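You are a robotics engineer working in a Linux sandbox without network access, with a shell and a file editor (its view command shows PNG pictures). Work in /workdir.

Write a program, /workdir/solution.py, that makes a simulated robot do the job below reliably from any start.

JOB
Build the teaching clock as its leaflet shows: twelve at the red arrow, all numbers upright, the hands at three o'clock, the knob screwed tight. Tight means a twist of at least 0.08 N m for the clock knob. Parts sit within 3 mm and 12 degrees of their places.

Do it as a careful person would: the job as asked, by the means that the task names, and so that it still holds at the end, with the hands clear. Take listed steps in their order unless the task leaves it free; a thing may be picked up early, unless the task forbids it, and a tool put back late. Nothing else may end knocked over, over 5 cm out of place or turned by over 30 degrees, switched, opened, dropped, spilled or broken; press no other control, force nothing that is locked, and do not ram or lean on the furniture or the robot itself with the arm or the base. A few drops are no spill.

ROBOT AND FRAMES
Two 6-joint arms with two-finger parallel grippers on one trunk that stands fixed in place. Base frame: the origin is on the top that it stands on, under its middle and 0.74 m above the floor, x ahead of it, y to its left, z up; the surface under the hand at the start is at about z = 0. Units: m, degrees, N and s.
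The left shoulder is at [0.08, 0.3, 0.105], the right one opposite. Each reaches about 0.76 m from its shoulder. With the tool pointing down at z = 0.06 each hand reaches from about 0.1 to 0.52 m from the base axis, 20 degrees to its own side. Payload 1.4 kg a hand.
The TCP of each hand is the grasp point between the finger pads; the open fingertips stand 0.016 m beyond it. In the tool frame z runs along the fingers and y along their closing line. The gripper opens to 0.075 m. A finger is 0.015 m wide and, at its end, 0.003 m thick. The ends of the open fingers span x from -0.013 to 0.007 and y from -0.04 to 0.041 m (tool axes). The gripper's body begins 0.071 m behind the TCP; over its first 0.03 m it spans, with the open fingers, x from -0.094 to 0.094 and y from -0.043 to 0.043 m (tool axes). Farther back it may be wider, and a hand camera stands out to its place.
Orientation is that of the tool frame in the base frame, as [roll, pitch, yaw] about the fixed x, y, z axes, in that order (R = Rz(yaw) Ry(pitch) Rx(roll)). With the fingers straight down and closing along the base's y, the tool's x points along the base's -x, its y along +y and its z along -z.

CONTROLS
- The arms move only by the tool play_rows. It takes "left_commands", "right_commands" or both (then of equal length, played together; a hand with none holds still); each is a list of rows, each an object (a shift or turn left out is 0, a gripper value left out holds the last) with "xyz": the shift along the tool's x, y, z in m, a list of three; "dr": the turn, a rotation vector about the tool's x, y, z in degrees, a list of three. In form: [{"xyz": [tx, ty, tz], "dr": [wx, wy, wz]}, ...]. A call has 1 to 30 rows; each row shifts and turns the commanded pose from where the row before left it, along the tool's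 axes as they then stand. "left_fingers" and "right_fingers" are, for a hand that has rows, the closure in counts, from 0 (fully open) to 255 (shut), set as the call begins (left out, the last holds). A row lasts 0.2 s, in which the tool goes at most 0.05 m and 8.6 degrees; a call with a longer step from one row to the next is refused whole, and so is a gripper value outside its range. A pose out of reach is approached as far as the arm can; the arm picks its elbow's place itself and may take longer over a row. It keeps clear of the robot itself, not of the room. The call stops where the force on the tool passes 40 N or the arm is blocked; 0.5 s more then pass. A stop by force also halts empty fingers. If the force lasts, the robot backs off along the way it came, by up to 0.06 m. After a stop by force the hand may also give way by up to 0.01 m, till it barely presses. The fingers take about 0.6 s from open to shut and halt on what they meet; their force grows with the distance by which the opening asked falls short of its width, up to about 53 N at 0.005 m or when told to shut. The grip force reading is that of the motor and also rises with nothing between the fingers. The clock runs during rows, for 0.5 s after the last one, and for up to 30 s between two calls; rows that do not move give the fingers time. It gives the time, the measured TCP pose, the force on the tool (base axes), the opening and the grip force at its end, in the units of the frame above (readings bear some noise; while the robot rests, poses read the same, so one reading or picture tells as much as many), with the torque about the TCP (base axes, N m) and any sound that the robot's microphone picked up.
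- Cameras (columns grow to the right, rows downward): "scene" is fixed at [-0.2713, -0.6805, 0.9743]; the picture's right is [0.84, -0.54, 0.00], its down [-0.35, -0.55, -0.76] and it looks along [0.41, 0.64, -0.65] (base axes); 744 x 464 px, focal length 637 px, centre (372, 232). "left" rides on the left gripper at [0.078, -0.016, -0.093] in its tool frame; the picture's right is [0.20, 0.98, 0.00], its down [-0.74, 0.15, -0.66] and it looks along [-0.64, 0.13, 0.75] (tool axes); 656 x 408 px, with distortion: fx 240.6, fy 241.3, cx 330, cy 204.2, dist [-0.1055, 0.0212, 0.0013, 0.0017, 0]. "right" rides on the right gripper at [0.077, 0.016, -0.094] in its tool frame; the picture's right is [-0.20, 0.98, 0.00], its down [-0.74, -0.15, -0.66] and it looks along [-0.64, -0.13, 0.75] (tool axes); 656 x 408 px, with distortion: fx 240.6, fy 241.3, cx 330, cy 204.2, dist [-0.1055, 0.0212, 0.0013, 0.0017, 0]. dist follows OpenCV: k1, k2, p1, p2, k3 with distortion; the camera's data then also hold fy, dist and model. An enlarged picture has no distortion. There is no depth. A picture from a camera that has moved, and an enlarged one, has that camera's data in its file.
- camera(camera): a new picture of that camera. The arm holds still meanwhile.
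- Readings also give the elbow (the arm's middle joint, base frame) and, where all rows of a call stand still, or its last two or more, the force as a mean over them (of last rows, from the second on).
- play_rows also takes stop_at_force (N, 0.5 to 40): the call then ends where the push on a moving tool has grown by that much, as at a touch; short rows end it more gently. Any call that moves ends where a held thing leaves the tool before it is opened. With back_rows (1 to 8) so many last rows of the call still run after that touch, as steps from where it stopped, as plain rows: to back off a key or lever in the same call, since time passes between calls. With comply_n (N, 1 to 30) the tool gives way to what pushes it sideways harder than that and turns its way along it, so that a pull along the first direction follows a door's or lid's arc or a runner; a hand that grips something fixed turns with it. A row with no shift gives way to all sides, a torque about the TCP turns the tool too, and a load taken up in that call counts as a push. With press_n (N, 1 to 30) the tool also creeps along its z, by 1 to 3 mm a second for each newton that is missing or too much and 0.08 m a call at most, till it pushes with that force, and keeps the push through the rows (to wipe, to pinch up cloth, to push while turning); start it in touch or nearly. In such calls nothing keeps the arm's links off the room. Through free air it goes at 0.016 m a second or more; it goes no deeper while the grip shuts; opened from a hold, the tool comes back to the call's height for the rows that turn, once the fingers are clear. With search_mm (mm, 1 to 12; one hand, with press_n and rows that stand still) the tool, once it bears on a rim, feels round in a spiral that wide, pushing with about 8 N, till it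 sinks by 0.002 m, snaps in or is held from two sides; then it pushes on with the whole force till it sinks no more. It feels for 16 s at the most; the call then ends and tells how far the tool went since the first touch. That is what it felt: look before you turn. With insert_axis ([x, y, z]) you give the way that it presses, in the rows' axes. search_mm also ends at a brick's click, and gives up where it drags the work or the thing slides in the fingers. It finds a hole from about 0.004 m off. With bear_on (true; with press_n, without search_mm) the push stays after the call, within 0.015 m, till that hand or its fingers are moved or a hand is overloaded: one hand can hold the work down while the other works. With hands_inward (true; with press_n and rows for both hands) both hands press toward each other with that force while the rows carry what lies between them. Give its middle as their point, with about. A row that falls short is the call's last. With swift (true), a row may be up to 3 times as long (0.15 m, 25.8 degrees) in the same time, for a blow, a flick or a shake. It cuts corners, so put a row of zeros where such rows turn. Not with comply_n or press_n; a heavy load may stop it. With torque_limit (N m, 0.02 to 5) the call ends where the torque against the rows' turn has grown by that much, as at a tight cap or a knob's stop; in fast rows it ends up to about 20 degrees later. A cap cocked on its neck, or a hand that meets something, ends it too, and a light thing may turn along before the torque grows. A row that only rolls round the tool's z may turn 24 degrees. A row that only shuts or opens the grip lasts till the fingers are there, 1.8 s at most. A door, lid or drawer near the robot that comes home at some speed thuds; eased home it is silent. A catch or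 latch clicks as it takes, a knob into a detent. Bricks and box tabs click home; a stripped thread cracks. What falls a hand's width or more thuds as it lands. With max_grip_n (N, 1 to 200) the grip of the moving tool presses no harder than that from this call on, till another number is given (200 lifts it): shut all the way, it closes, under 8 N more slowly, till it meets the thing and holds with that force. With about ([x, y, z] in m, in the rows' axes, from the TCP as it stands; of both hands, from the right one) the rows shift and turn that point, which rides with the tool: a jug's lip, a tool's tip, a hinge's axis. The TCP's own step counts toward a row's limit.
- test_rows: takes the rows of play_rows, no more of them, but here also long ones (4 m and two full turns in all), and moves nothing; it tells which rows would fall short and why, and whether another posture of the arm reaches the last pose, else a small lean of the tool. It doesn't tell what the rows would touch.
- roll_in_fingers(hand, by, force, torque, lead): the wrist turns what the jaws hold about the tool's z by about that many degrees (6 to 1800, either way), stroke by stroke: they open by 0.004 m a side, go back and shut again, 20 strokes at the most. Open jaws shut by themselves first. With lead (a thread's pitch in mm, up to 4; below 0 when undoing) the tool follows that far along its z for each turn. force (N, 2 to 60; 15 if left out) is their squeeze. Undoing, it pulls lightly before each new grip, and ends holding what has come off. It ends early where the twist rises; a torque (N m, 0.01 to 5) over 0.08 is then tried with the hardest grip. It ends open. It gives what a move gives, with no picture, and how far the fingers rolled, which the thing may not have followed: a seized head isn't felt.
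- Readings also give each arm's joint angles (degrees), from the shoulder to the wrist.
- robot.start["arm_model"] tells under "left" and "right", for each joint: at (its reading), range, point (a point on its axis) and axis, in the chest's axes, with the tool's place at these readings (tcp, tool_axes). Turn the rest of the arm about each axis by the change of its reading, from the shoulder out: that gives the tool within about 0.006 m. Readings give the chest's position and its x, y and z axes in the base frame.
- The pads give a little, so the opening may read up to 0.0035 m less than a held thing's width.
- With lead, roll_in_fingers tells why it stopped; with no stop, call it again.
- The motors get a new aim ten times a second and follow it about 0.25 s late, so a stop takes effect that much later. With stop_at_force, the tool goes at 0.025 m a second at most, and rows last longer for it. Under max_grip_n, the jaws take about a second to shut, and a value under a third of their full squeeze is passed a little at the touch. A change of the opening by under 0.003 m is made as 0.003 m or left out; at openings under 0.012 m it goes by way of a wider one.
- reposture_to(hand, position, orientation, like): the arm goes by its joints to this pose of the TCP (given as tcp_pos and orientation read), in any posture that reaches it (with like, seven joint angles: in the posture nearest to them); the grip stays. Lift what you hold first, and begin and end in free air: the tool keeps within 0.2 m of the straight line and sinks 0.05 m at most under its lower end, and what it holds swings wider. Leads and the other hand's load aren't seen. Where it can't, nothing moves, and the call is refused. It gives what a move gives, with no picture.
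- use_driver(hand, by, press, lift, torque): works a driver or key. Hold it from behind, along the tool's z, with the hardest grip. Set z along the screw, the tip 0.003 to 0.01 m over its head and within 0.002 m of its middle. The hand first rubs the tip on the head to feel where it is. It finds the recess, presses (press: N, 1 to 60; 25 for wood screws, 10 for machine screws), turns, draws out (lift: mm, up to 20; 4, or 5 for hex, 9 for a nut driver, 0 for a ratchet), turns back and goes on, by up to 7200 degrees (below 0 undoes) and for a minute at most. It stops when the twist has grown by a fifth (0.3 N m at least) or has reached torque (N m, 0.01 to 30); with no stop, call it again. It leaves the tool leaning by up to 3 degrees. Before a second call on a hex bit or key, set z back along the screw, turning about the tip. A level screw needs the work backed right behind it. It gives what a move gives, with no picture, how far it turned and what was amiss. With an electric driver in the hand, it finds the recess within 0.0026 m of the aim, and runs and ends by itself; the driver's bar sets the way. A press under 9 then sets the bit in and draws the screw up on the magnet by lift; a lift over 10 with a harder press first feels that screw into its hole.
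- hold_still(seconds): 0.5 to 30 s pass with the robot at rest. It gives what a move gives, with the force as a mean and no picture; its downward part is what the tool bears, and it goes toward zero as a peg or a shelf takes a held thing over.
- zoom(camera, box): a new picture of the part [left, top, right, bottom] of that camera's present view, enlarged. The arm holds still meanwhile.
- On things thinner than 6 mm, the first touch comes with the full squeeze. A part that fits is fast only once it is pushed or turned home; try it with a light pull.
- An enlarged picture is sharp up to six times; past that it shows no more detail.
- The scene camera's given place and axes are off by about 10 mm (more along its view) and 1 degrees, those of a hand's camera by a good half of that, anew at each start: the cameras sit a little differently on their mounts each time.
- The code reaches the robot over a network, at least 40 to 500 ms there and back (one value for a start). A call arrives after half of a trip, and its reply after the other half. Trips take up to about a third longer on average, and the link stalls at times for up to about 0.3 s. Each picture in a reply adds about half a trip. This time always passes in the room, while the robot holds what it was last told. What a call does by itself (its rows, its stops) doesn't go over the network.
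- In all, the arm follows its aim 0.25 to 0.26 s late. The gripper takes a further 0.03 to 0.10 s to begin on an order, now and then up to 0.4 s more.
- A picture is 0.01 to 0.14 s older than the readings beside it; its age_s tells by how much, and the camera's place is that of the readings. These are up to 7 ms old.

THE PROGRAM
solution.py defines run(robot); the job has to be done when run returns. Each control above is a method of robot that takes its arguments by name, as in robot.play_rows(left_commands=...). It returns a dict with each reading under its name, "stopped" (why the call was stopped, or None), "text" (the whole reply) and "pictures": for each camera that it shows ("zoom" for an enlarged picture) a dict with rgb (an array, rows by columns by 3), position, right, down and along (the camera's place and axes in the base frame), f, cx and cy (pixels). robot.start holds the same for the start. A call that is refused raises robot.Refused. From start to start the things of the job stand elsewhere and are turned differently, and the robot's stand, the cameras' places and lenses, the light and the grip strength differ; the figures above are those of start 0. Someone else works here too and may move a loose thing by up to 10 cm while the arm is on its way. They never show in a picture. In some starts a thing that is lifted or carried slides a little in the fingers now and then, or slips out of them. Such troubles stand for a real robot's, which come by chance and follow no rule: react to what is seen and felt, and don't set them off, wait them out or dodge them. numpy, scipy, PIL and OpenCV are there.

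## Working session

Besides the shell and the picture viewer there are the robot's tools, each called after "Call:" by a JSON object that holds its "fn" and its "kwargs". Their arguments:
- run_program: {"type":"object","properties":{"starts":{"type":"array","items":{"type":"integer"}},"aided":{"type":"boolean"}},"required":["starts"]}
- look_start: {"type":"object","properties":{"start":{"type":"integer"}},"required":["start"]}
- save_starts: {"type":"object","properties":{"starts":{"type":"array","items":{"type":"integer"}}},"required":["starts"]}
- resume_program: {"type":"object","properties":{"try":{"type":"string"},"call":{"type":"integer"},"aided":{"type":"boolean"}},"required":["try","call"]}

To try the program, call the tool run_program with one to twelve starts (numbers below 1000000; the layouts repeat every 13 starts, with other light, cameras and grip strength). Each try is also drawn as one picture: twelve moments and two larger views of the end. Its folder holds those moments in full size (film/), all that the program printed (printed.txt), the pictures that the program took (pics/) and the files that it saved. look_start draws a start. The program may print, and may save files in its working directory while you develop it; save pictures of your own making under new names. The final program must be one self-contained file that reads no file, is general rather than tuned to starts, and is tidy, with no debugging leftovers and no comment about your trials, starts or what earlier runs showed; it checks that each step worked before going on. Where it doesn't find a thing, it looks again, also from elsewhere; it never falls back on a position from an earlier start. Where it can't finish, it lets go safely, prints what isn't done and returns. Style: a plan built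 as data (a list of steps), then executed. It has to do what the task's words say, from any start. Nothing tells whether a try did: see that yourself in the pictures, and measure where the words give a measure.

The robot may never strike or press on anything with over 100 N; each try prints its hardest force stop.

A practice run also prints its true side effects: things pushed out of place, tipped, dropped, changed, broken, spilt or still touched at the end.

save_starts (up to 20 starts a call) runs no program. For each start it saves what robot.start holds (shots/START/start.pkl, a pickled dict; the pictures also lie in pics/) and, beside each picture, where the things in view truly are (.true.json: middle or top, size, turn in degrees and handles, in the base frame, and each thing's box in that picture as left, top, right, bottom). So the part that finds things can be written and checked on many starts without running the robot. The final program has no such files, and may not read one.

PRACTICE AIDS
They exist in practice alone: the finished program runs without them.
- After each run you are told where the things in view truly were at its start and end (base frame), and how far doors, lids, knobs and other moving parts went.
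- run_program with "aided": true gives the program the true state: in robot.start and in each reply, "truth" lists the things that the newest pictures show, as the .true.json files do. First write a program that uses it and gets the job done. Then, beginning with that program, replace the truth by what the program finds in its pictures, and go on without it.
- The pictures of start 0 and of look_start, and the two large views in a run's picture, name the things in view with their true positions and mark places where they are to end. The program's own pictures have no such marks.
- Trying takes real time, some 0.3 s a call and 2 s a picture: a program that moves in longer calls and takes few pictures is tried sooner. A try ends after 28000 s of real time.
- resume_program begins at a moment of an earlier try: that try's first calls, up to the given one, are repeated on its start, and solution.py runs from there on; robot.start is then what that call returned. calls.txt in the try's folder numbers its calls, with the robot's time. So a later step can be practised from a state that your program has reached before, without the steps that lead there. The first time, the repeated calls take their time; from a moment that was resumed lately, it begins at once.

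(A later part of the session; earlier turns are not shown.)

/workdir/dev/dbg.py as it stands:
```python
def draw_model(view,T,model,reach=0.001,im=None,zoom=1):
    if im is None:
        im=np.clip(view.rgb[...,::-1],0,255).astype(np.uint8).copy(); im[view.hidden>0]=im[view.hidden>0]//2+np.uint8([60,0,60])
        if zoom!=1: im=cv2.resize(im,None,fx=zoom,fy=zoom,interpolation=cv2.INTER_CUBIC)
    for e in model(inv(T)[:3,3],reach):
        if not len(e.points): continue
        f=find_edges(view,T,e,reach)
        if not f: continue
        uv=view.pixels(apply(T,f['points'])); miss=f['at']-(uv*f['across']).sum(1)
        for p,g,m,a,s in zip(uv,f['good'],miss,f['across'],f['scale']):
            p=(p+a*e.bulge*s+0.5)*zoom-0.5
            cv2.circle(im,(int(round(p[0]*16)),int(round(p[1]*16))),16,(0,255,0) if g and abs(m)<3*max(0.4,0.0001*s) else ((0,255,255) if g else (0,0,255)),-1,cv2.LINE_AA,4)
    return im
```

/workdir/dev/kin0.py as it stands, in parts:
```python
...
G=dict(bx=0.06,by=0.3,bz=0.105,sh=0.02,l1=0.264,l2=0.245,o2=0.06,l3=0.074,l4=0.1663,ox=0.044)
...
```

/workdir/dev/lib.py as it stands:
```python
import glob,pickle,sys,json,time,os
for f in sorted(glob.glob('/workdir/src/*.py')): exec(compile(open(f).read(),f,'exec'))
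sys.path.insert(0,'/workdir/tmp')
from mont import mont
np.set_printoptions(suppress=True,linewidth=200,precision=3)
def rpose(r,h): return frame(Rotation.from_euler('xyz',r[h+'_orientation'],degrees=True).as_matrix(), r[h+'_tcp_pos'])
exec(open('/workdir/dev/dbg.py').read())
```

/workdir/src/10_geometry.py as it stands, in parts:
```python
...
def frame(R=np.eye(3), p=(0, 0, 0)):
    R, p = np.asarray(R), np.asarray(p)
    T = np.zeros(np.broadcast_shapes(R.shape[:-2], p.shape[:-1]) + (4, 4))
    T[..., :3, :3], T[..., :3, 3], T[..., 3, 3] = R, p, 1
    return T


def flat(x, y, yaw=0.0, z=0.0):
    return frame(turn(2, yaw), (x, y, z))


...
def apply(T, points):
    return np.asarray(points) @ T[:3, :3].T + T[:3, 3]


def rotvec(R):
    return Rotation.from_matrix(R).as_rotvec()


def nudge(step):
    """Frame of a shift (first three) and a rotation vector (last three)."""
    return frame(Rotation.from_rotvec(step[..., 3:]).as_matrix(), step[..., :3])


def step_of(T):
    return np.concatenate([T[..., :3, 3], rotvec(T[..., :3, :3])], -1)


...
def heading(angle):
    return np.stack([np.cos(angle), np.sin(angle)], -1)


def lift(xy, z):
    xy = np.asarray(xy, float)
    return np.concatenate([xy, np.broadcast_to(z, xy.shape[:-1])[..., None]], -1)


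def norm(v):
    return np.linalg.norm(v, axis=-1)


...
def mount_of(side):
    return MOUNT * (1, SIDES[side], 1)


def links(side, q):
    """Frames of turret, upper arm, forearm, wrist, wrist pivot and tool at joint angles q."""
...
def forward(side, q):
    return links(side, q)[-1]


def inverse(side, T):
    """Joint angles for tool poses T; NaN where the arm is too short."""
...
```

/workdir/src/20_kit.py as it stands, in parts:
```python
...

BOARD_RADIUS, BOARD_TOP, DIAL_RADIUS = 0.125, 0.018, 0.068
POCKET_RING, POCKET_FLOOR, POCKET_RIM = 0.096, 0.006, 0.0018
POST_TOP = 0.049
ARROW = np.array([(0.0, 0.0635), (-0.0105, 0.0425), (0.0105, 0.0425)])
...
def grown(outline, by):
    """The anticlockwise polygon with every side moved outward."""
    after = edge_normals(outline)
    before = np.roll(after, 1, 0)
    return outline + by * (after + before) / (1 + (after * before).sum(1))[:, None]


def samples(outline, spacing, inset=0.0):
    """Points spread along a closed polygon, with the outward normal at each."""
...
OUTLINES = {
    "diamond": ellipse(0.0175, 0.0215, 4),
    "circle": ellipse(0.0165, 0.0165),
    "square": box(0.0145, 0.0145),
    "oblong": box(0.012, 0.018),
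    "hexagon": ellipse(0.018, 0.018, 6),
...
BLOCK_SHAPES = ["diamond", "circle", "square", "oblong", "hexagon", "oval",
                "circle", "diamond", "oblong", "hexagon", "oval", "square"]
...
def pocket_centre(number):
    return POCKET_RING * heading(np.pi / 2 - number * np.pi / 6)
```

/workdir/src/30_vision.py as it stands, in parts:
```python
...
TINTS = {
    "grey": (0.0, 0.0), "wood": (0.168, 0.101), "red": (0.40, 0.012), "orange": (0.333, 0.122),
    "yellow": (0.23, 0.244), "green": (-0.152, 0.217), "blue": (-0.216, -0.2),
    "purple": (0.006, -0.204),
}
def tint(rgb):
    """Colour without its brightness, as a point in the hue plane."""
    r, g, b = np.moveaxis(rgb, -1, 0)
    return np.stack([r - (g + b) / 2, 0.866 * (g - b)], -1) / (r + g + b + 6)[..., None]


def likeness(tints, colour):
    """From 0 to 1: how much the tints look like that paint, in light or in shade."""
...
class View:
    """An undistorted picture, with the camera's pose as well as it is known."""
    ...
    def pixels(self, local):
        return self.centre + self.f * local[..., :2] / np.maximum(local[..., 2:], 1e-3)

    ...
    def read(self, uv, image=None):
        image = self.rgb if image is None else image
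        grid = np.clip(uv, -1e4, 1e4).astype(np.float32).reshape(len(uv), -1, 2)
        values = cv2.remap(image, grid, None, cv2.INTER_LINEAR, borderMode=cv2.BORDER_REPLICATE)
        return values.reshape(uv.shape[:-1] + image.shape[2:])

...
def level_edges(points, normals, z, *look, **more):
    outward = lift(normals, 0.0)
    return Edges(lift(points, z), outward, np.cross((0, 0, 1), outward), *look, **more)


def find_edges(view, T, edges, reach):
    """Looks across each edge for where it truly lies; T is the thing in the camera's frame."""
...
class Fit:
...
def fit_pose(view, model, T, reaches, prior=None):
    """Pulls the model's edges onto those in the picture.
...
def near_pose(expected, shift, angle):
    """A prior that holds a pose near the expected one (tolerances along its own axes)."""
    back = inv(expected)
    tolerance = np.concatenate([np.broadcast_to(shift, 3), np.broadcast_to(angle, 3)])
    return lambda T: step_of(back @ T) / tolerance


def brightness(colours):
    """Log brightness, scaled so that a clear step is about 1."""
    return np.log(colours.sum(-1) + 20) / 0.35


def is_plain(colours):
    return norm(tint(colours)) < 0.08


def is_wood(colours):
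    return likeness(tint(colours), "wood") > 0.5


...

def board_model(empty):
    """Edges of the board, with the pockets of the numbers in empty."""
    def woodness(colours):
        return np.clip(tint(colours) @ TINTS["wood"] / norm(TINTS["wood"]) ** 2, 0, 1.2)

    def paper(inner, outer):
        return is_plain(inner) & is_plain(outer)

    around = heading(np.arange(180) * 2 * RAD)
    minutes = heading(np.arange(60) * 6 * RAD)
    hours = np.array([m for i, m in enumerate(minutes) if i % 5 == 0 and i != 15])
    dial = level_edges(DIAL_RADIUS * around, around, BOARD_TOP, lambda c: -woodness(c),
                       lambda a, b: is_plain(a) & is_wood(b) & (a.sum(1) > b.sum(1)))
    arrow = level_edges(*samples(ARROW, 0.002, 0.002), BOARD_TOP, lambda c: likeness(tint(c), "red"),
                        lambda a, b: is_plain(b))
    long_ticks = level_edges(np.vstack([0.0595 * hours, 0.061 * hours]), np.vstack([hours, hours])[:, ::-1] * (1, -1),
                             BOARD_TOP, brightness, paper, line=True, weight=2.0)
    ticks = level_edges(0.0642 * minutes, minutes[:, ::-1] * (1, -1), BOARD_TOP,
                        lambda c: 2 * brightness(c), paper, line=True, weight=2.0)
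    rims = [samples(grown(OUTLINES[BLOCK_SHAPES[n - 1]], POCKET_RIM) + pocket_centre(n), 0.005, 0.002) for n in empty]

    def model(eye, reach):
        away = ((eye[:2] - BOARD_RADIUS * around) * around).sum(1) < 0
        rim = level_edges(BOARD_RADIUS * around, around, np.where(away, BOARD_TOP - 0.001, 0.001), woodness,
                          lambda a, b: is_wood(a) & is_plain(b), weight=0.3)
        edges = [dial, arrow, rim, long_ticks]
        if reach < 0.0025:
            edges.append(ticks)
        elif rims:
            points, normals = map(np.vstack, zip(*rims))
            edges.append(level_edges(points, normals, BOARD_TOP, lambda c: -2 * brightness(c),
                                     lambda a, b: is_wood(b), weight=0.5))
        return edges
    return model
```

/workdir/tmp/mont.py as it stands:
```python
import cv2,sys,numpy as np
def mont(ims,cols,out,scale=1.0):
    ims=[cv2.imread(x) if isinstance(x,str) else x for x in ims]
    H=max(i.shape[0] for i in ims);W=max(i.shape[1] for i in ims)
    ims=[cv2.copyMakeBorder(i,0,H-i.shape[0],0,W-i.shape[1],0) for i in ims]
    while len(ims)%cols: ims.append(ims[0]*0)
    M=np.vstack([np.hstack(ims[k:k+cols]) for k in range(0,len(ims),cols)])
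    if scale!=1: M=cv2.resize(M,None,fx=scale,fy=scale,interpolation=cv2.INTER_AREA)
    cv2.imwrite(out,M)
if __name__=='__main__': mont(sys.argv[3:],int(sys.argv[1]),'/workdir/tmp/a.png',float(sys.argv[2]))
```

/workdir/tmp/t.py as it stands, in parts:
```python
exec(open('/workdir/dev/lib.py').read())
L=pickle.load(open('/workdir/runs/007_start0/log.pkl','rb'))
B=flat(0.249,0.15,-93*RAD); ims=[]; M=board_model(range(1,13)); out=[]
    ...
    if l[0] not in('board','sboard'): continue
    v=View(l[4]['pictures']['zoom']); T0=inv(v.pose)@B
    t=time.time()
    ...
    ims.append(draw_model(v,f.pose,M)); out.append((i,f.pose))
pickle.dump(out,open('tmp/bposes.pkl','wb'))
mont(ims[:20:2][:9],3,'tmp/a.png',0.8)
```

View /workdir/tmp/a.png

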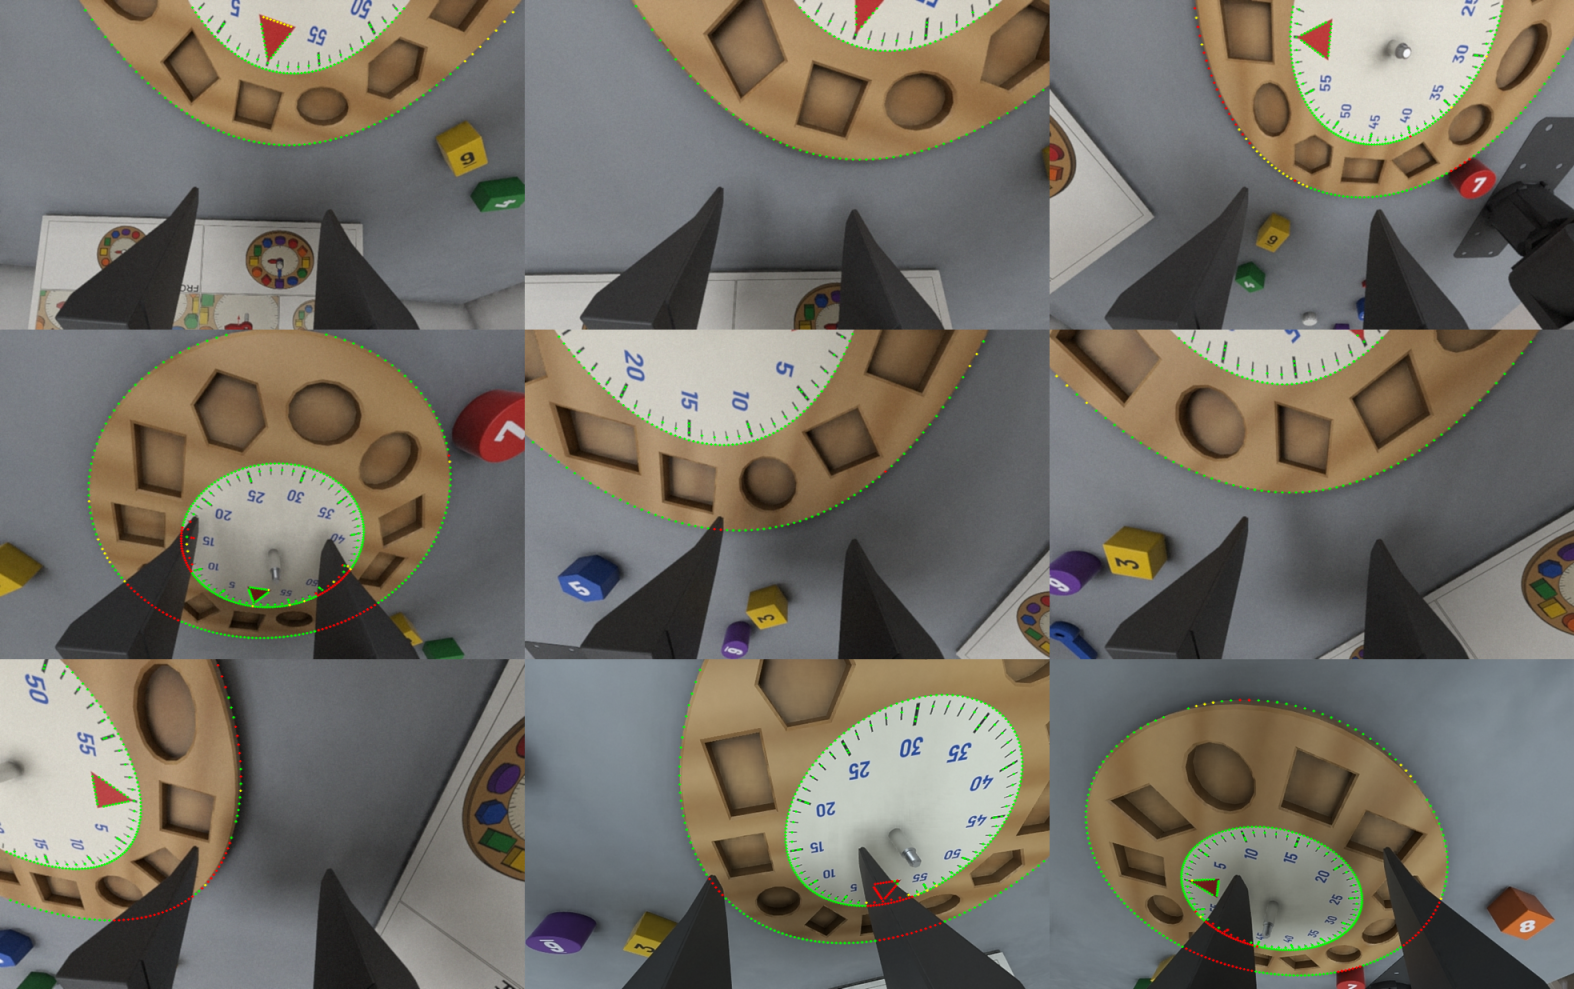

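```bash
cd /workdir; cat > tmp/ba.py <<'E'
exec(open('/workdir/dev/lib.py').read())
L=pickle.load(open('/workdir/runs/007_start0/log.pkl','rb'))
P=dict(pickle.load(open('tmp/bposes.pkl','rb')))
V={i:View(L[i][4]['pictures']['zoom']) for i in P}
L4=pickle.load(open('/workdir/runs/004_start0/log.pkl','rb'))
M=board_model(range(1,13))
for k,l in enumerate(L4):
    if l[0]=='zoom':
        v=View(l[2]['pictures']['zoom']); T0=inv(v.pose)@flat(0.305,0.127,-93*RAD); f=fit_pose(v,M,T0,[0.025,0.015,0.01,0.006,0.004,0.002,0.001],near_pose(T0,0.03,0.1)); V[100+k]=v; P[100+k]=f.pose
# collect edge data
D=[]
for i in P:
    for g,e in enumerate(M(inv(P[i])[:3,3],0.001)):
        f=find_edges(V[i],P[i],e,0.001)
        if f is None: continue
        k=f['good']; D.append((i,g,f['points'][k],f['across'][k],f['at'][k]))
ids=list(P)
def res(x,fit_f=True):
    dr,zr,ay,ab,aw,df,dcx,dcy,rb=x[:9]; out=[]
    for i,g,p,a,at in D:
        p=p.copy(); rr=norm(p[:,:2])[:,None]
        if g==0: p[:,:2]*=1+dr/DIAL_RADIUS
        if g==2:
            top=p[:,2]>0.01; p[top,2]+=zr; p[~top,2]+=rb
        if g==1:
            t=(p[:,1]-ARROW[1,1])/(ARROW[0,1]-ARROW[1,1]); p[:,1]+=ab*(1-t)+ay*t; p[:,0]*=1+aw/0.0105
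        T=P[i]@nudge(x[9+6*ids.index(i):15+6*ids.index(i)]); v=V[i]; l=apply(T,p)
        hand=i!=61
        uv=v.centre+hand*np.array([dcx,dcy])*1000+v.f*(1+df*hand)*l[:,:2]/l[:,2:]
        out.append((uv*a).sum(1)-at)
    out.append([zr*1e2*0, rb*1e1])
    return np.concatenate(out)
for fix in ([1,5,6,7],[1],[]):
    free=[k for k in range(9+6*len(ids)) if k not in fix]
    def rr(y): x=np.zeros(9+6*len(ids)); x[free]=y; return res(x)
    s=least_squares(rr,np.zeros(len(free)),loss='soft_l1',f_scale=0.3,x_scale=0.001,max_nfev=12); x=np.zeros(9+6*len(ids)); x[free]=s.x
    print(x[:9]*1000,np.median(abs(s.fun)),s.fun.std())
    r=res(x);k=0;G={}
    for i,g,p,a,at in D: G.setdefault(g,[]).extend(r[k:k+len(p)]);k+=len(p)
    print({g:(round(np.mean(v),2),round(np.std(v),2)) for g,v in G.items()})
    if fix==[1,5,6,7]: P2={i:P[i]@nudge(x[9+6*ids.index(i):15+6*ids.index(i)]) for i in ids}
pickle.dump((P2,{i:V[i] for i in V}),open('tmp/bposes2.pkl','wb'))
E
python3 tmp/ba.py
```

```text
[ 0.345  0.     0.688 -0.16   0.378  0.     0.     0.    -0.579] 0.12302313524165243 0.30617614466553156
{0: (np.float64(-0.06), np.float64(0.31)), 1: (np.float64(0.01), np.float64(0.16)), 2: (np.float64(0.01), np.float64(0.34)), 3: (np.float64(0.02), np.float64(0.21)), 4: (np.float64(0.01), np.float64(0.31))}
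[ 0.321  0.     0.678 -0.174  0.367  0.93   0.246  1.936 -0.305] 0.12408246619708052 0.2918580699469121
{0: (np.float64(-0.06), np.float64(0.3)), 1: (np.float64(0.01), np.float64(0.17)), 2: (np.float64(0.01), np.float64(0.29)), 3: (np.float64(0.03), np.float64(0.22)), 4: (np.float64(0.01), np.float64(0.31))}
[ 0.124 -0.522  0.484 -0.3    0.341  3.95   0.163  1.999  0.436] 0.12177254061907661 0.27700318396405
{0: (np.float64(-0.05), np.float64(0.29)), 1: (np.float64(0.02), np.float64(0.18)), 2: (np.float64(0.01), np.float64(0.27)), 3: (np.float64(0.03), np.float64(0.21)), 4: (np.float64(0.01), np.float64(0.31))}
```

```bash
cd /workdir; sed -i 's/BOARD_RADIUS, BOARD_TOP, DIAL_RADIUS = 0.125, 0.018, 0.068/BOARD_RADIUS, BOARD_TOP, DIAL_RADIUS = 0.125, 0.018, 0.0683/; s/ARROW = .*/ARROW = np.array([(0.0, 0.0641), (-0.0109, 0.0423), (0.0109, 0.0423)])/' src/20_kit.py; cat > tmp/t.py <<'E'
exec(open('/workdir/dev/lib.py').read())
P,V=None,None
L=pickle.load(open('/workdir/runs/007_start0/log.pkl','rb'))
P=dict(pickle.load(open('tmp/bposes.pkl','rb'))); M=board_model(range(1,13))
def crop(v,T,c,half=0.028,res=0.00011,lines=()):
    g=np.arange(-half,half,res); X,Y=np.meshgrid(g,-g); uv=v.pixels(apply(T,lift(np.stack([X,Y],-1)+c,BOARD_TOP)))
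    im=np.clip(cv2.remap(v.rgb[...,::-1].copy(),uv.astype('f4'),None,cv2.INTER_CUBIC)*1.5,0,255).astype('u1'); eye=inv(T)[:3,3]
    for pts,col in lines:
        q=eye+(pts-eye)*((BOARD_TOP-eye[2])/(pts[:,2:]-eye[2])); q=((q[:,:2]-c)*(1,-1)+half)/res
        for p in q: cv2.circle(im,(int(p[0]*16),int(p[1]*16)),12,col,-1,cv2.LINE_AA,4)
    return im
ims=[]
for i,n in [(7,5),(7,6),(7,4),(9,3),(11,1),(11,2),(14,12),(13,11),(57,3)]:
    v=View(L[i][4]['pictures']['zoom']); T=fit_pose(v,M,P[i],[0.002,0.001]).pose
    o=OUTLINES[BLOCK_SHAPES[n-1]]; c=pocket_centre(n)
    ims.append(crop(v,T,c,lines=[(lift(samples(grown(o,0.0018),0.002)[0]+c,BOARD_TOP),(0,255,0)),(lift(samples(grown(o,0.0006),0.002)[0]+c,BOARD_TOP-0.0012),(255,0,0)),(lift(samples(grown(o,0.0006),0.002)[0]+c,0.006),(0,0,255))]))
mont(ims,3,'tmp/a.png')
E
python3 tmp/t.py
```

```text
(no output)
```

View /workdir/tmp/a.png

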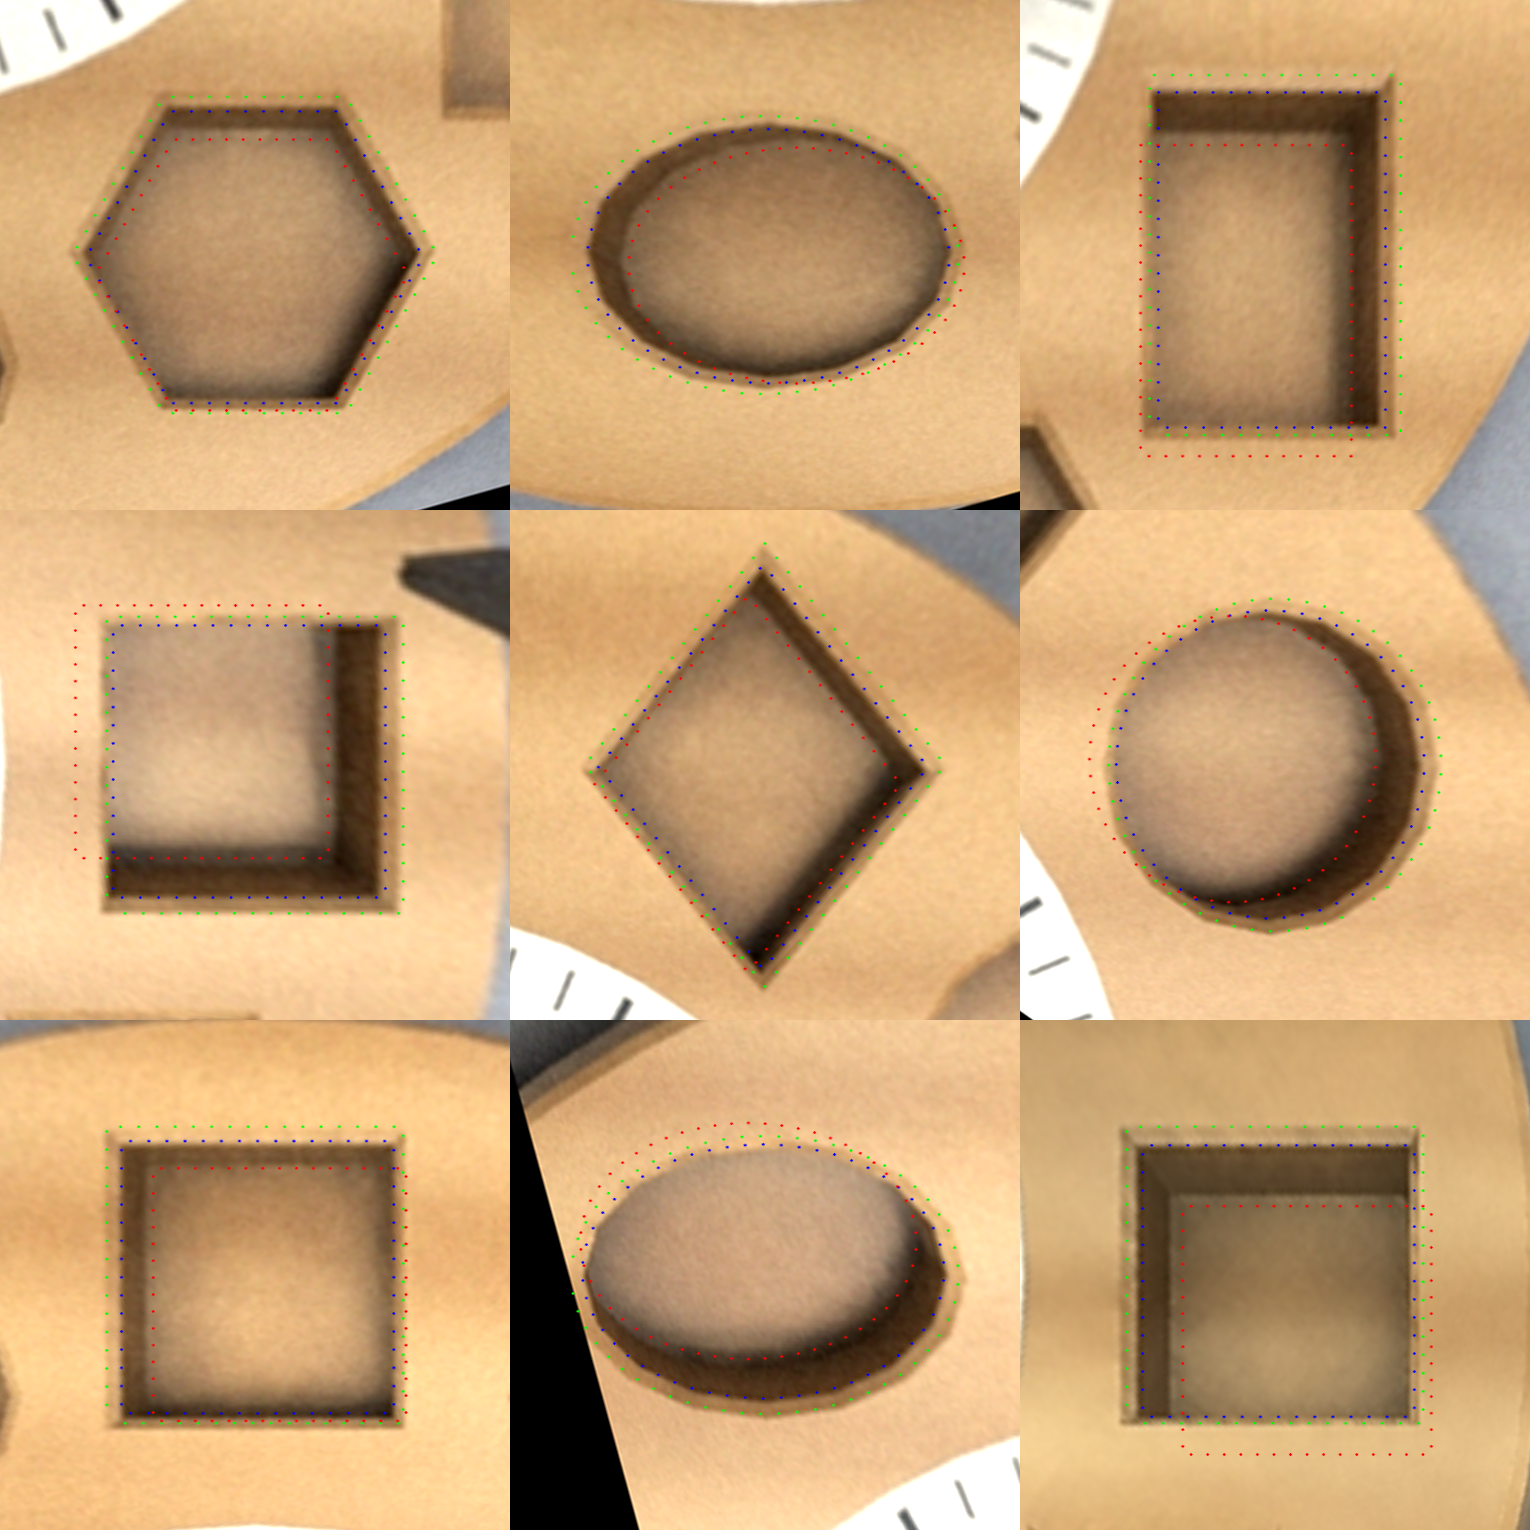

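```bash
cd /workdir; cat > tmp/ba.py <<'E'
exec(open('/workdir/dev/lib.py').read())
L=pickle.load(open('/workdir/runs/007_start0/log.pkl','rb'))
P=dict(pickle.load(open('tmp/bposes.pkl','rb')))
V={i:View(L[i][4]['pictures']['zoom']) for i in P}
L4=pickle.load(open('/workdir/runs/004_start0/log.pkl','rb'))
M=board_model(range(1,13))
for k,l in enumerate(L4):
    if l[0]=='zoom':
        v=View(l[2]['pictures']['zoom']); T0=inv(v.pose)@flat(0.305,0.127,-93*RAD); f=fit_pose(v,M,T0,[0.025,0.015,0.01,0.006,0.004,0.002,0.001],near_pose(T0,0.03,0.1)); V[100+k]=v; P[100+k]=f.pose
D=[]
for i in P:
    P[i]=fit_pose(V[i],M,P[i],[0.002,0.001]).pose
    eye=inv(P[i])[:3,3]
    for g,e in enumerate(M(eye,0.001)):
        f=find_edges(V[i],P[i],e,0.001)
        if f is None: continue
        k=f['good']; D.append((i,g,f['points'][k],f['across'][k],f['at'][k],None,None))
    for n in (1,3,4,5,8,9,10,12):
        c=pocket_centre(n); p,nn=samples(grown(OUTLINES[BLOCK_SHAPES[n-1]],0.0006)+c,0.002,0.003)
        k=((p-eye[:2])*nn).sum(1)/eye[2]>0.25
        for g,z,con in ((5,BOARD_TOP-0.0012,lambda c:-2*brightness(c)),(6,0.008,lambda c:2*brightness(c))):
          for pp,n1 in zip(p[k],nn[k]):
            e=level_edges(pp[None],n1[None],z,con,lambda a,b:is_wood(b)&is_wood(a))
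            f=find_edges(V[i],P[i],e,0.0008)
            if f and f['good'][0] and f['scale'][0]>1800: D.append((i,g,f['points'],f['across'],f['at'],n1[None],np.array([c/POCKET_RING])))
DD={}
for d in D: DD.setdefault(d[:2],[]).append(d[2:])
D=[k+tuple(None if v[0][j] is None else np.concatenate([a[j] for a in v]) for j in range(5)) for k,v in DD.items()]
ids=list(P); N=12
def res(x):
    dr,zr,ring,clear,zc,df,dcx,dcy,rb,fl,ay,ab=x[:N]; out=[]
    for i,g,p,a,at,n,c in D:
        p=p.copy()
        if g==0: p[:,:2]*=1+dr/DIAL_RADIUS
        if g==2:
            top=p[:,2]>0.01; p[top,2]+=zr; p[~top,2]+=rb
        if g==1:
            t=(p[:,1]-ARROW[1,1])/(ARROW[0,1]-ARROW[1,1]); p[:,1]+=ab*(1-t)+ay*t
        if g>=5: p[:,:2]+=ring*c+clear*n; p[:,2]+=zc if g==5 else fl
        T=P[i]@nudge(x[N+6*ids.index(i):N+6+6*ids.index(i)]); v=V[i]; l=apply(T,p)
        hand=i!=61
        uv=v.centre+hand*np.array([dcx,dcy])*1000*v.f/340+v.f*(1+df*hand)*l[:,:2]/l[:,2:]
        out.append((uv*a).sum(1)-at)
    return np.concatenate(out)
for fix in ([1,5,6,7],[5,6,7],[]):
    free=[k for k in range(N+6*len(ids)) if k not in fix]
    def rr(y): x=np.zeros(N+6*len(ids)); x[free]=y; return res(x)
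    s=least_squares(rr,np.zeros(len(free)),loss='soft_l1',f_scale=0.3,x_scale=0.001,max_nfev=12); x=np.zeros(N+6*len(ids)); x[free]=s.x
    print(dict(zip('dr,zr,ring,clear,zc,df,dcx,dcy,rb,fl,ay,ab'.split(','),(x[:N]*1000).round(2).tolist())),np.median(abs(s.fun)),s.cost)
    r=res(x);k=0;G={}
    for i,g,p,*_ in D: G.setdefault(g,[]).extend(r[k:k+len(p)]);k+=len(p)
    print({g:(len(v),float(round(np.mean(v),2)),float(round(np.std(v),2))) for g,v in G.items()})
E
python3 tmp/ba.py
```

```text
{'dr': 0.05, 'zr': 0.0, 'ring': -0.54, 'clear': 0.07, 'zc': -0.16, 'df': 0.0, 'dcx': 0.0, 'dcy': 0.0, 'rb': -0.5, 'fl': -0.37, 'ay': 0.05, 'ab': 0.05} 0.13670157212384737 291.4749446797987
{0: (2958, -0.07, 0.31), 1: (626, 0.01, 0.19), 2: (2262, 0.0, 0.37), 3: (364, 0.02, 0.2), 4: (1006, 0.01, 0.28), 5: (1064, -0.04, 0.26), 6: (886, 0.1, 0.71)}
{'dr': -0.15, 'zr': -0.52, 'ring': -0.79, 'clear': 0.07, 'zc': -0.25, 'df': 0.0, 'dcx': 0.0, 'dcy': 0.0, 'rb': 0.27, 'fl': -0.46, 'ay': -0.18, 'ab': -0.09} 0.13840911938203249 271.24366736630634
{0: (2958, -0.05, 0.3), 1: (626, 0.03, 0.21), 2: (2262, 0.01, 0.29), 3: (364, 0.02, 0.2), 4: (1006, 0.0, 0.29), 5: (1064, -0.04, 0.26), 6: (886, 0.1, 0.71)}
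{'dr': -0.14, 'zr': -0.44, 'ring': -0.76, 'clear': 0.07, 'zc': -0.22, 'df': 2.25, 'dcx': 0.15, 'dcy': 1.9, 'rb': 0.34, 'fl': -0.44, 'ay': -0.15, 'ab': -0.08} 0.13608737231507462 265.22770944476235
{0: (2958, -0.06, 0.3), 1: (626, 0.03, 0.21), 2: (2262, 0.01, 0.29), 3: (364, 0.03, 0.2), 4: (1006, 0.01, 0.28), 5: (1064, -0.04, 0.27), 6: (886, 0.1, 0.71)}
```

```bash
cd /workdir; python3 - <<'E'
import re
s=open('src/20_kit.py').read()
s=s.replace("BOARD_RADIUS, BOARD_TOP, DIAL_RADIUS = 0.125, 0.018, 0.0683","BOARD_RADIUS, BOARD_TOP, BOARD_BEVEL = 0.1248, 0.018, 0.0012\nDIAL_RADIUS, DIAL_TOP = 0.068, 0.0183")
s=s.replace("POCKET_RING, POCKET_FLOOR, POCKET_RIM = 0.096, 0.006, 0.0018","POCKET_RING, POCKET_FLOOR, POCKET_PLAY = 0.095, 0.008, 0.00065")
s=re.sub(r"ARROW = .*","ARROW = np.array([(0.0, 0.0638), (-0.0108, 0.0421), (0.0108, 0.0421)])",s)
s=re.sub(r"TICK_RADII.*\n","",s)
open('src/20_kit.py','w').write(s)
s=open('src/30_vision.py').read()
a=s.index('def board_model'); 
s=s[:a]+'''def woodness(colours):
    return np.clip(tint(colours) @ TINTS["wood"] / norm(TINTS["wood"]) ** 2, 0, 1.2)


def board_model(empty):
    """Edges of the board, with the pockets of the numbers in empty."""
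    def paper(inner, outer):
        return is_plain(inner) & is_plain(outer)

    def ticks(radius, directions):
        return level_edges(radius * directions, directions[:, ::-1] * (1, -1), DIAL_TOP,
                           lambda c: 2 * brightness(c), paper, line=True, weight=2.0)

    around = heading(np.arange(180) * 2 * RAD)
    minutes = heading(np.arange(60) * 6 * RAD)
    hours = np.delete(minutes[::5], 3, 0)
    dial = level_edges(DIAL_RADIUS * around, around, DIAL_TOP, lambda c: -woodness(c),
                       lambda a, b: is_plain(a) & is_wood(b) & (a.sum(1) > b.sum(1)))
    arrow = level_edges(*samples(ARROW, 0.002, 0.002), DIAL_TOP, lambda c: likeness(tint(c), "red"),
                        lambda a, b: is_plain(b))
    fixed = [dial, arrow, ticks(0.0595, hours), ticks(0.061, hours)]
    walls, facing = np.zeros((0, 2)), np.zeros((0, 2))
    for number in empty:
        points, normals = samples(grown(OUTLINES[BLOCK_SHAPES[number - 1]], POCKET_PLAY), 0.004, 0.002)
        walls, facing = np.vstack([walls, points + pocket_centre(number)]), np.vstack([facing, normals])

    def model(eye, reach):
        away = ((eye[:2] - BOARD_RADIUS * around) * around).sum(1) < 0
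        rim = level_edges(BOARD_RADIUS * around, around, np.where(away, BOARD_TOP - BOARD_BEVEL, BOARD_BEVEL),
                          woodness, lambda a, b: is_wood(a) & is_plain(b), weight=0.4)
        shown = ((walls - eye[:2]) * facing).sum(1) > 0.2 * eye[2]
        pockets = level_edges(walls[shown], facing[shown], BOARD_TOP - BOARD_BEVEL, lambda c: -2 * brightness(c),
                              lambda a, b: is_wood(a) & is_wood(b), weight=0.6)
        return fixed + [rim, pockets] + ([ticks(0.0642, minutes)] if reach < 0.0025 else [])
    return model
'''
open('src/30_vision.py','w').write(s)
E
cat > tmp/cal.py <<'E'
exec(open('/workdir/dev/lib.py').read())
L=pickle.load(open('/workdir/runs/007_start0/log.pkl','rb'))
P=dict(pickle.load(open('tmp/bposes.pkl','rb'))); M=board_model(range(1,13))
obs=[]
for i in P:
    if L[i][1]=='scene': continue
    v=View(L[i][4]['pictures']['zoom']); f=fit_pose(v,M,P[i],[0.002,0.001]); h=L[i][1]
    obs.append((h,inverse(h,rpose(L[i][3],h)),inv(rpose(L[i][3],h))@v.given,f,0))
for k,l in enumerate(pickle.load(open('/workdir/runs/004_start0/log.pkl','rb'))):
    if 'left_tcp_pos' in l[2]: last=l[2]
    if l[0]=='zoom':
        v=View(l[2]['pictures']['zoom']); T0=inv(v.pose)@flat(0.305,0.127,-93*RAD); f=fit_pose(v,M,T0,[0.025,0.015,0.01,0.006,0.004,0.002,0.001],near_pose(T0,0.03,0.1))
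        obs.append(('left',inverse('left',rpose(last,'left')),inv(rpose(last,'left'))@v.given,f,1))
Bs=[flat(0.249,0.15,-93*RAD),flat(0.305,0.127,-93*RAD)]
print(np.array([o[2][:3,3] for o in obs]).T*1000)
print(np.array([np.sqrt(np.diag(np.linalg.inv(o[3].information))) for o in obs[:4]])*[1000,1000,1000,57,57,57])
def lever(h,q):
    t,u,f,w,p,tool=links(h,q); d=t[:3,0]
    cu,cf,ct=apply(u,[0,0,0.132]),apply(f,[-0.05,0,0.12]),apply(p,[0,0,0.04])
    o2,o3,o4=u[:3,3],f[:3,3],w[:3,3]
    return np.array([0,(1.2*(cu-o2)+1.0*(cf-o2)+1.5*(ct-o2))@d,(1.0*(cf-o3)+1.5*(ct-o3))@d,1.5*(ct-o4)@d,0,0])
for h in ('left',):
  O=[o for o in obs if o[0]==h]
  X=O[0][2]
  for name,sig in [('joint+cam',[0.05]*6+[0.01]*3+[0.02]*3+[1e-6]*6+[1e-6]*3),('+base',[0.05]*6+[0.01]*3+[0.02]*3+[0.01]*3+[0.03]*3+[1e-6]*3),('+sag',[0.05]*6+[0.01]*3+[0.02]*3+[1e-6]*6+[0.05]*3),('+both',[0.05]*6+[0.01]*3+[0.02]*3+[0.01]*3+[0.03]*3+[0.05]*3)]:
    sig=np.array(sig+[0.0005,0.0005,0.005]*2)
    def errs(x):
        out=[]
        for _,q,_,f,b in O:
            lv=lever(h,q); qq=q+x[:6]; qq[1:4]+=x[18:21]*lv[1:4]
            m=frame(p=mount_of(h)*(1,1,0)); C=m@nudge(x[12:18])@inv(m)@forward(h,qq)@X@nudge(x[6:12])
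            y=x[21+3*b:24+3*b]; Ct=Bs[b]@flat(y[0],y[1],y[2])@inv(f.pose)
            tcp=inv(X); A,Bm=C@tcp,Ct@tcp
            out.append(np.concatenate([(A[:3,3]-Bm[:3,3])*1000,rotvec(A[:3,:3]@Bm[:3,:3].T)/RAD]))
        return np.array(out)
    s=least_squares(lambda y:np.concatenate([(errs(y*sig)/[.5,.5,.5,.15,.15,.15]).ravel(),y]),np.zeros(len(sig))); x=s.x*sig
    print(name,round(s.cost,1),'rms',errs(x).std(0),'\n  q',x[:6]/RAD,'cam',x[6:9]*1000,x[9:12]/RAD,'base',x[12:15]*1000,x[15:18]/RAD,'sag',x[18:21]/RAD)
  print(errs(x))
E
python3 tmp/cal.py
```

```text
[[ 77.392  77.413  76.676  77.14   77.351  76.53   77.291  77.534  78.018  77.56   77.717  77.108  77.583  77.681  78.     78.327  77.63   77.608  77.532  77.371  77.309  77.486  77.408  77.61
   77.742]
 [-15.79  -16.044 -16.208 -15.947 -16.101 -16.598 -15.997 -16.089 -15.706 -15.387 -16.007 -15.783 -15.867 -15.994  15.872  15.89   16.898  15.871  16.927 -16.156 -16.017 -15.758 -16.398 -15.783
  -16.138]
 [-92.852 -92.905 -92.36  -92.763 -92.692 -92.6   -92.798 -92.928 -92.319 -93.4   -92.864 -93.197 -93.458 -92.114 -93.756 -93.672 -93.442 -94.638 -93.235 -92.947 -92.656 -92.773 -93.037 -93.045
  -93.008]]
[[0.096 0.109 0.341 0.217 0.163 0.098]
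 [0.088 0.099 0.195 0.137 0.114 0.085]
 [0.094 0.079 0.384 0.248 0.138 0.086]
 [0.06  0.06  0.152 0.108 0.131 0.053]]
joint+cam 232.8 rms [0.959 0.855 1.032 0.112 0.209 0.118] 
  q [-1.002  0.93  -0.404  1.913  0.634  0.016] cam [ 1.203 -2.47  -6.534] [0.07  0.238 0.176] base [ 0. -0. -0.] [0. 0. 0.] sag [-0.  0.  0.]
+base 44.2 rms [0.542 0.353 0.293 0.066 0.183 0.104] 
  q [-0.133  0.448 -0.094  2.671  0.158  0.04 ] cam [ 1.284 -0.834 -7.718] [-0.097  0.25   0.178] base [11.369 -0.198 -6.17 ] [ 0.15  -0.606  0.048] sag [0. 0. 0.]
+sag 188.9 rms [1.025 1.002 0.668 0.145 0.188 0.116] 
  q [-0.959  1.97  -1.209  2.078  0.679  0.074] cam [ 1.456 -2.845 -6.387] [0.115 0.201 0.123] base [ 0. -0. -0.] [ 0. -0.  0.] sag [-1.002  0.652  3.258]
+both 41.3 rms [0.517 0.346 0.257 0.068 0.173 0.104] 
  q [-0.122  0.333 -0.05   2.705  0.158  0.058] cam [ 1.272 -1.899 -6.457] [-0.129  0.246  0.171] base [11.821 -0.45  -4.813] [ 0.102 -0.673  0.044] sag [0.165 0.001 3.444]
[[ 0.3    0.044 -0.201  0.034 -0.033 -0.   ]
 [ 0.016  0.413 -0.16   0.113 -0.313  0.072]
 [-0.652  0.347  0.011 -0.102  0.413 -0.005]
 [ 0.425  0.14   0.051 -0.076 -0.134  0.097]
 [ 0.387 -0.286  0.202  0.07   0.128  0.152]
 [-0.555 -0.434  0.014  0.135 -0.082  0.064]
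 [-0.551  0.105 -0.172  0.064 -0.12  -0.091]
 [-0.825 -0.145 -0.183 -0.023 -0.044 -0.222]
 [-0.397 -0.523  0.728 -0.117 -0.164 -0.23 ]
 [-0.398  0.24  -0.08  -0.031  0.017  0.065]
 [ 0.798  0.184 -0.203  0.09   0.263 -0.011]
 [ 0.649 -0.047 -0.225  0.007 -0.163  0.073]
 [-0.005 -0.584  0.009 -0.047 -0.109 -0.069]
 [ 1.053  0.47   0.486 -0.057  0.311  0.133]
 [ 0.213  0.686  0.251  0.019  0.162  0.064]
 [-0.378  0.241  0.049 -0.009  0.06   0.03 ]
 [-0.407 -0.533  0.169 -0.041 -0.076 -0.06 ]
 [ 0.153 -0.113 -0.279  0.043 -0.051  0.116]
 [-0.343 -0.062 -0.196 -0.043 -0.023 -0.082]
 [ 0.489 -0.144 -0.26   0.042  0.024 -0.038]]
```

```bash
cd /workdir; python3 - <<'E'
s=open('tmp/cal.py').read()
s=s.replace("  X=O[0][2]\n","  X=nudge(np.mean([step_of(o[2]) for o in O],0)); print(X, step_of(X)); O=[(o[0],inverse(h,forward(h,o[1])@o[2]@inv(X)))+o[2:] for o in O]\n")
s=s.replace("print(np.array([o[2][:3,3] for o in obs]).T*1000)\n","").replace("  print(errs(x))\n","  print(np.c_[errs(x),[o[1]/RAD for o in O]].round(1))")
s=s.replace("('joint+cam',[0.05]*6+[0.01]*3+[0.02]*3+[1e-6]*6+[1e-6]*3),","").replace("('+sag',[0.05]*6+[0.01]*3+[0.02]*3+[1e-6]*6+[0.05]*3),","")
open('tmp/cal.py','w').write(s)
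E
python3 tmp/cal.py
```

```text
[[0.096 0.109 0.341 0.217 0.163 0.098]
 [0.088 0.099 0.195 0.137 0.114 0.085]
 [0.094 0.079 0.384 0.248 0.138 0.086]
 [0.06  0.06  0.152 0.108 0.131 0.053]]
[[ 0.203 -0.738 -0.643  0.077]
 [ 0.979  0.154  0.134 -0.016]
 [ 0.    -0.657  0.754 -0.093]
 [ 0.     0.     0.     1.   ]] [ 0.077 -0.016 -0.093 -0.6   -0.488  1.303]
+base 35.4 rms [0.436 0.311 0.273 0.06  0.16  0.112] 
  q [-0.149  0.392 -0.022  2.671  0.11   0.045] cam [ 1.577 -1.016 -7.205] [-0.134  0.231  0.148] base [11.423 -0.481 -5.699] [ 0.174 -0.625  0.054] sag [0. 0. 0.]
+both 33.3 rms [0.423 0.303 0.256 0.068 0.146 0.112] 
  q [-0.137  0.354 -0.096  2.662  0.113  0.065] cam [ 1.579 -2.029 -6.026] [-0.156  0.226  0.14 ] base [11.698 -0.616 -4.196] [ 0.138 -0.671  0.049] sag [0.085 0.228 2.947]
[[  0.3   0.1  -0.2  -0.   -0.1   0.   27.3   9.1  95.1  62.6  96.6  26.6]
 [ -0.    0.3  -0.2   0.2  -0.3   0.1  35.5   0.6 110.2  48.4 104.   32.7]
 [  0.    0.1  -0.3  -0.1   0.4  -0.   24.8  33.7  75.5  70.6  90.4  25. ]
 [  0.2   0.3  -0.   -0.1  -0.1   0.1  10.6   4.6 114.8  60.8  90.2  55.4]
 [  0.4  -0.4  -0.    0.1   0.1   0.1   9.2  -3.2 108.6  74.7  90.1  88.8]
 [  0.2  -0.2  -0.3   0.1  -0.1  -0.   19.9  -9.2 128.5  60.7  90.   80.1]
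 [ -0.6   0.   -0.3   0.1  -0.1  -0.1  41.4  -0.  119.4  60.6  90.2  41.8]
 [ -1.   -0.2  -0.1   0.   -0.1  -0.2  50.1  16.5 100.3  63.2  90.1  10.6]
 [ -0.3  -0.    0.1  -0.1  -0.   -0.1  51.5  27.6  85.1  67.4  90.2 -38.2]
 [ -0.3  -0.3   0.3  -0.   -0.   -0.2  59.9   7.4 102.4  70.2  90.1 -80.1]
 [  0.7   0.4  -0.1   0.1   0.2   0.2  38.9  36.   71.7  72.2  90.1 -11.4]
 [  0.3   0.2   0.2  -0.   -0.1   0.1  20.8  25.3  88.1  66.6  90.2  80.5]
 [ -0.2  -0.7   0.7  -0.1  -0.1  -0.1  33.2  29.2  82.5  68.4  90.2 -56.7]
 [  0.7   0.4  -0.1  -0.1   0.3   0.2  24.8  33.9  75.2  71.1  90.2  24.4]
 [  0.2   0.5   0.5  -0.    0.1   0.1  22.3  22.2  83.7  74.1  89.6  22.1]
 [ -0.3   0.3  -0.    0.    0.    0.1  26.   25.   79.7  75.2  89.6  25.8]
 [ -0.5  -0.3   0.2  -0.1  -0.1  -0.1  27.7  22.   90.5  67.7  89.6  27.6]
 [  0.1  -0.2  -0.1   0.1  -0.    0.2  21.    0.3 110.2  69.4  89.9 100.9]
 [ -0.3  -0.   -0.   -0.   -0.   -0.1  45.7  18.3  89.2  72.7  89.9 -43.9]
 [  0.5  -0.1  -0.3  -0.    0.   -0.1  51.3  -3.9 114.   69.9  89.9 -88.6]]
```

```bash
cd /workdir; python3 - <<'E'
import pickle,sys,cv2,numpy as np
sys.path.insert(0,'tmp'); from mont import mont
L=pickle.load(open('/workdir/runs/007_start0/log.pkl','rb'))
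def im(i): return np.clip(list(L[i][4]['pictures'].values())[0]['rgb'][...,::-1]*1.9,0,255).astype('u1')
mont([im(i) for i in (64,66,68,70)],2,'tmp/a.png',1)
E
```

```text
(no output)
```

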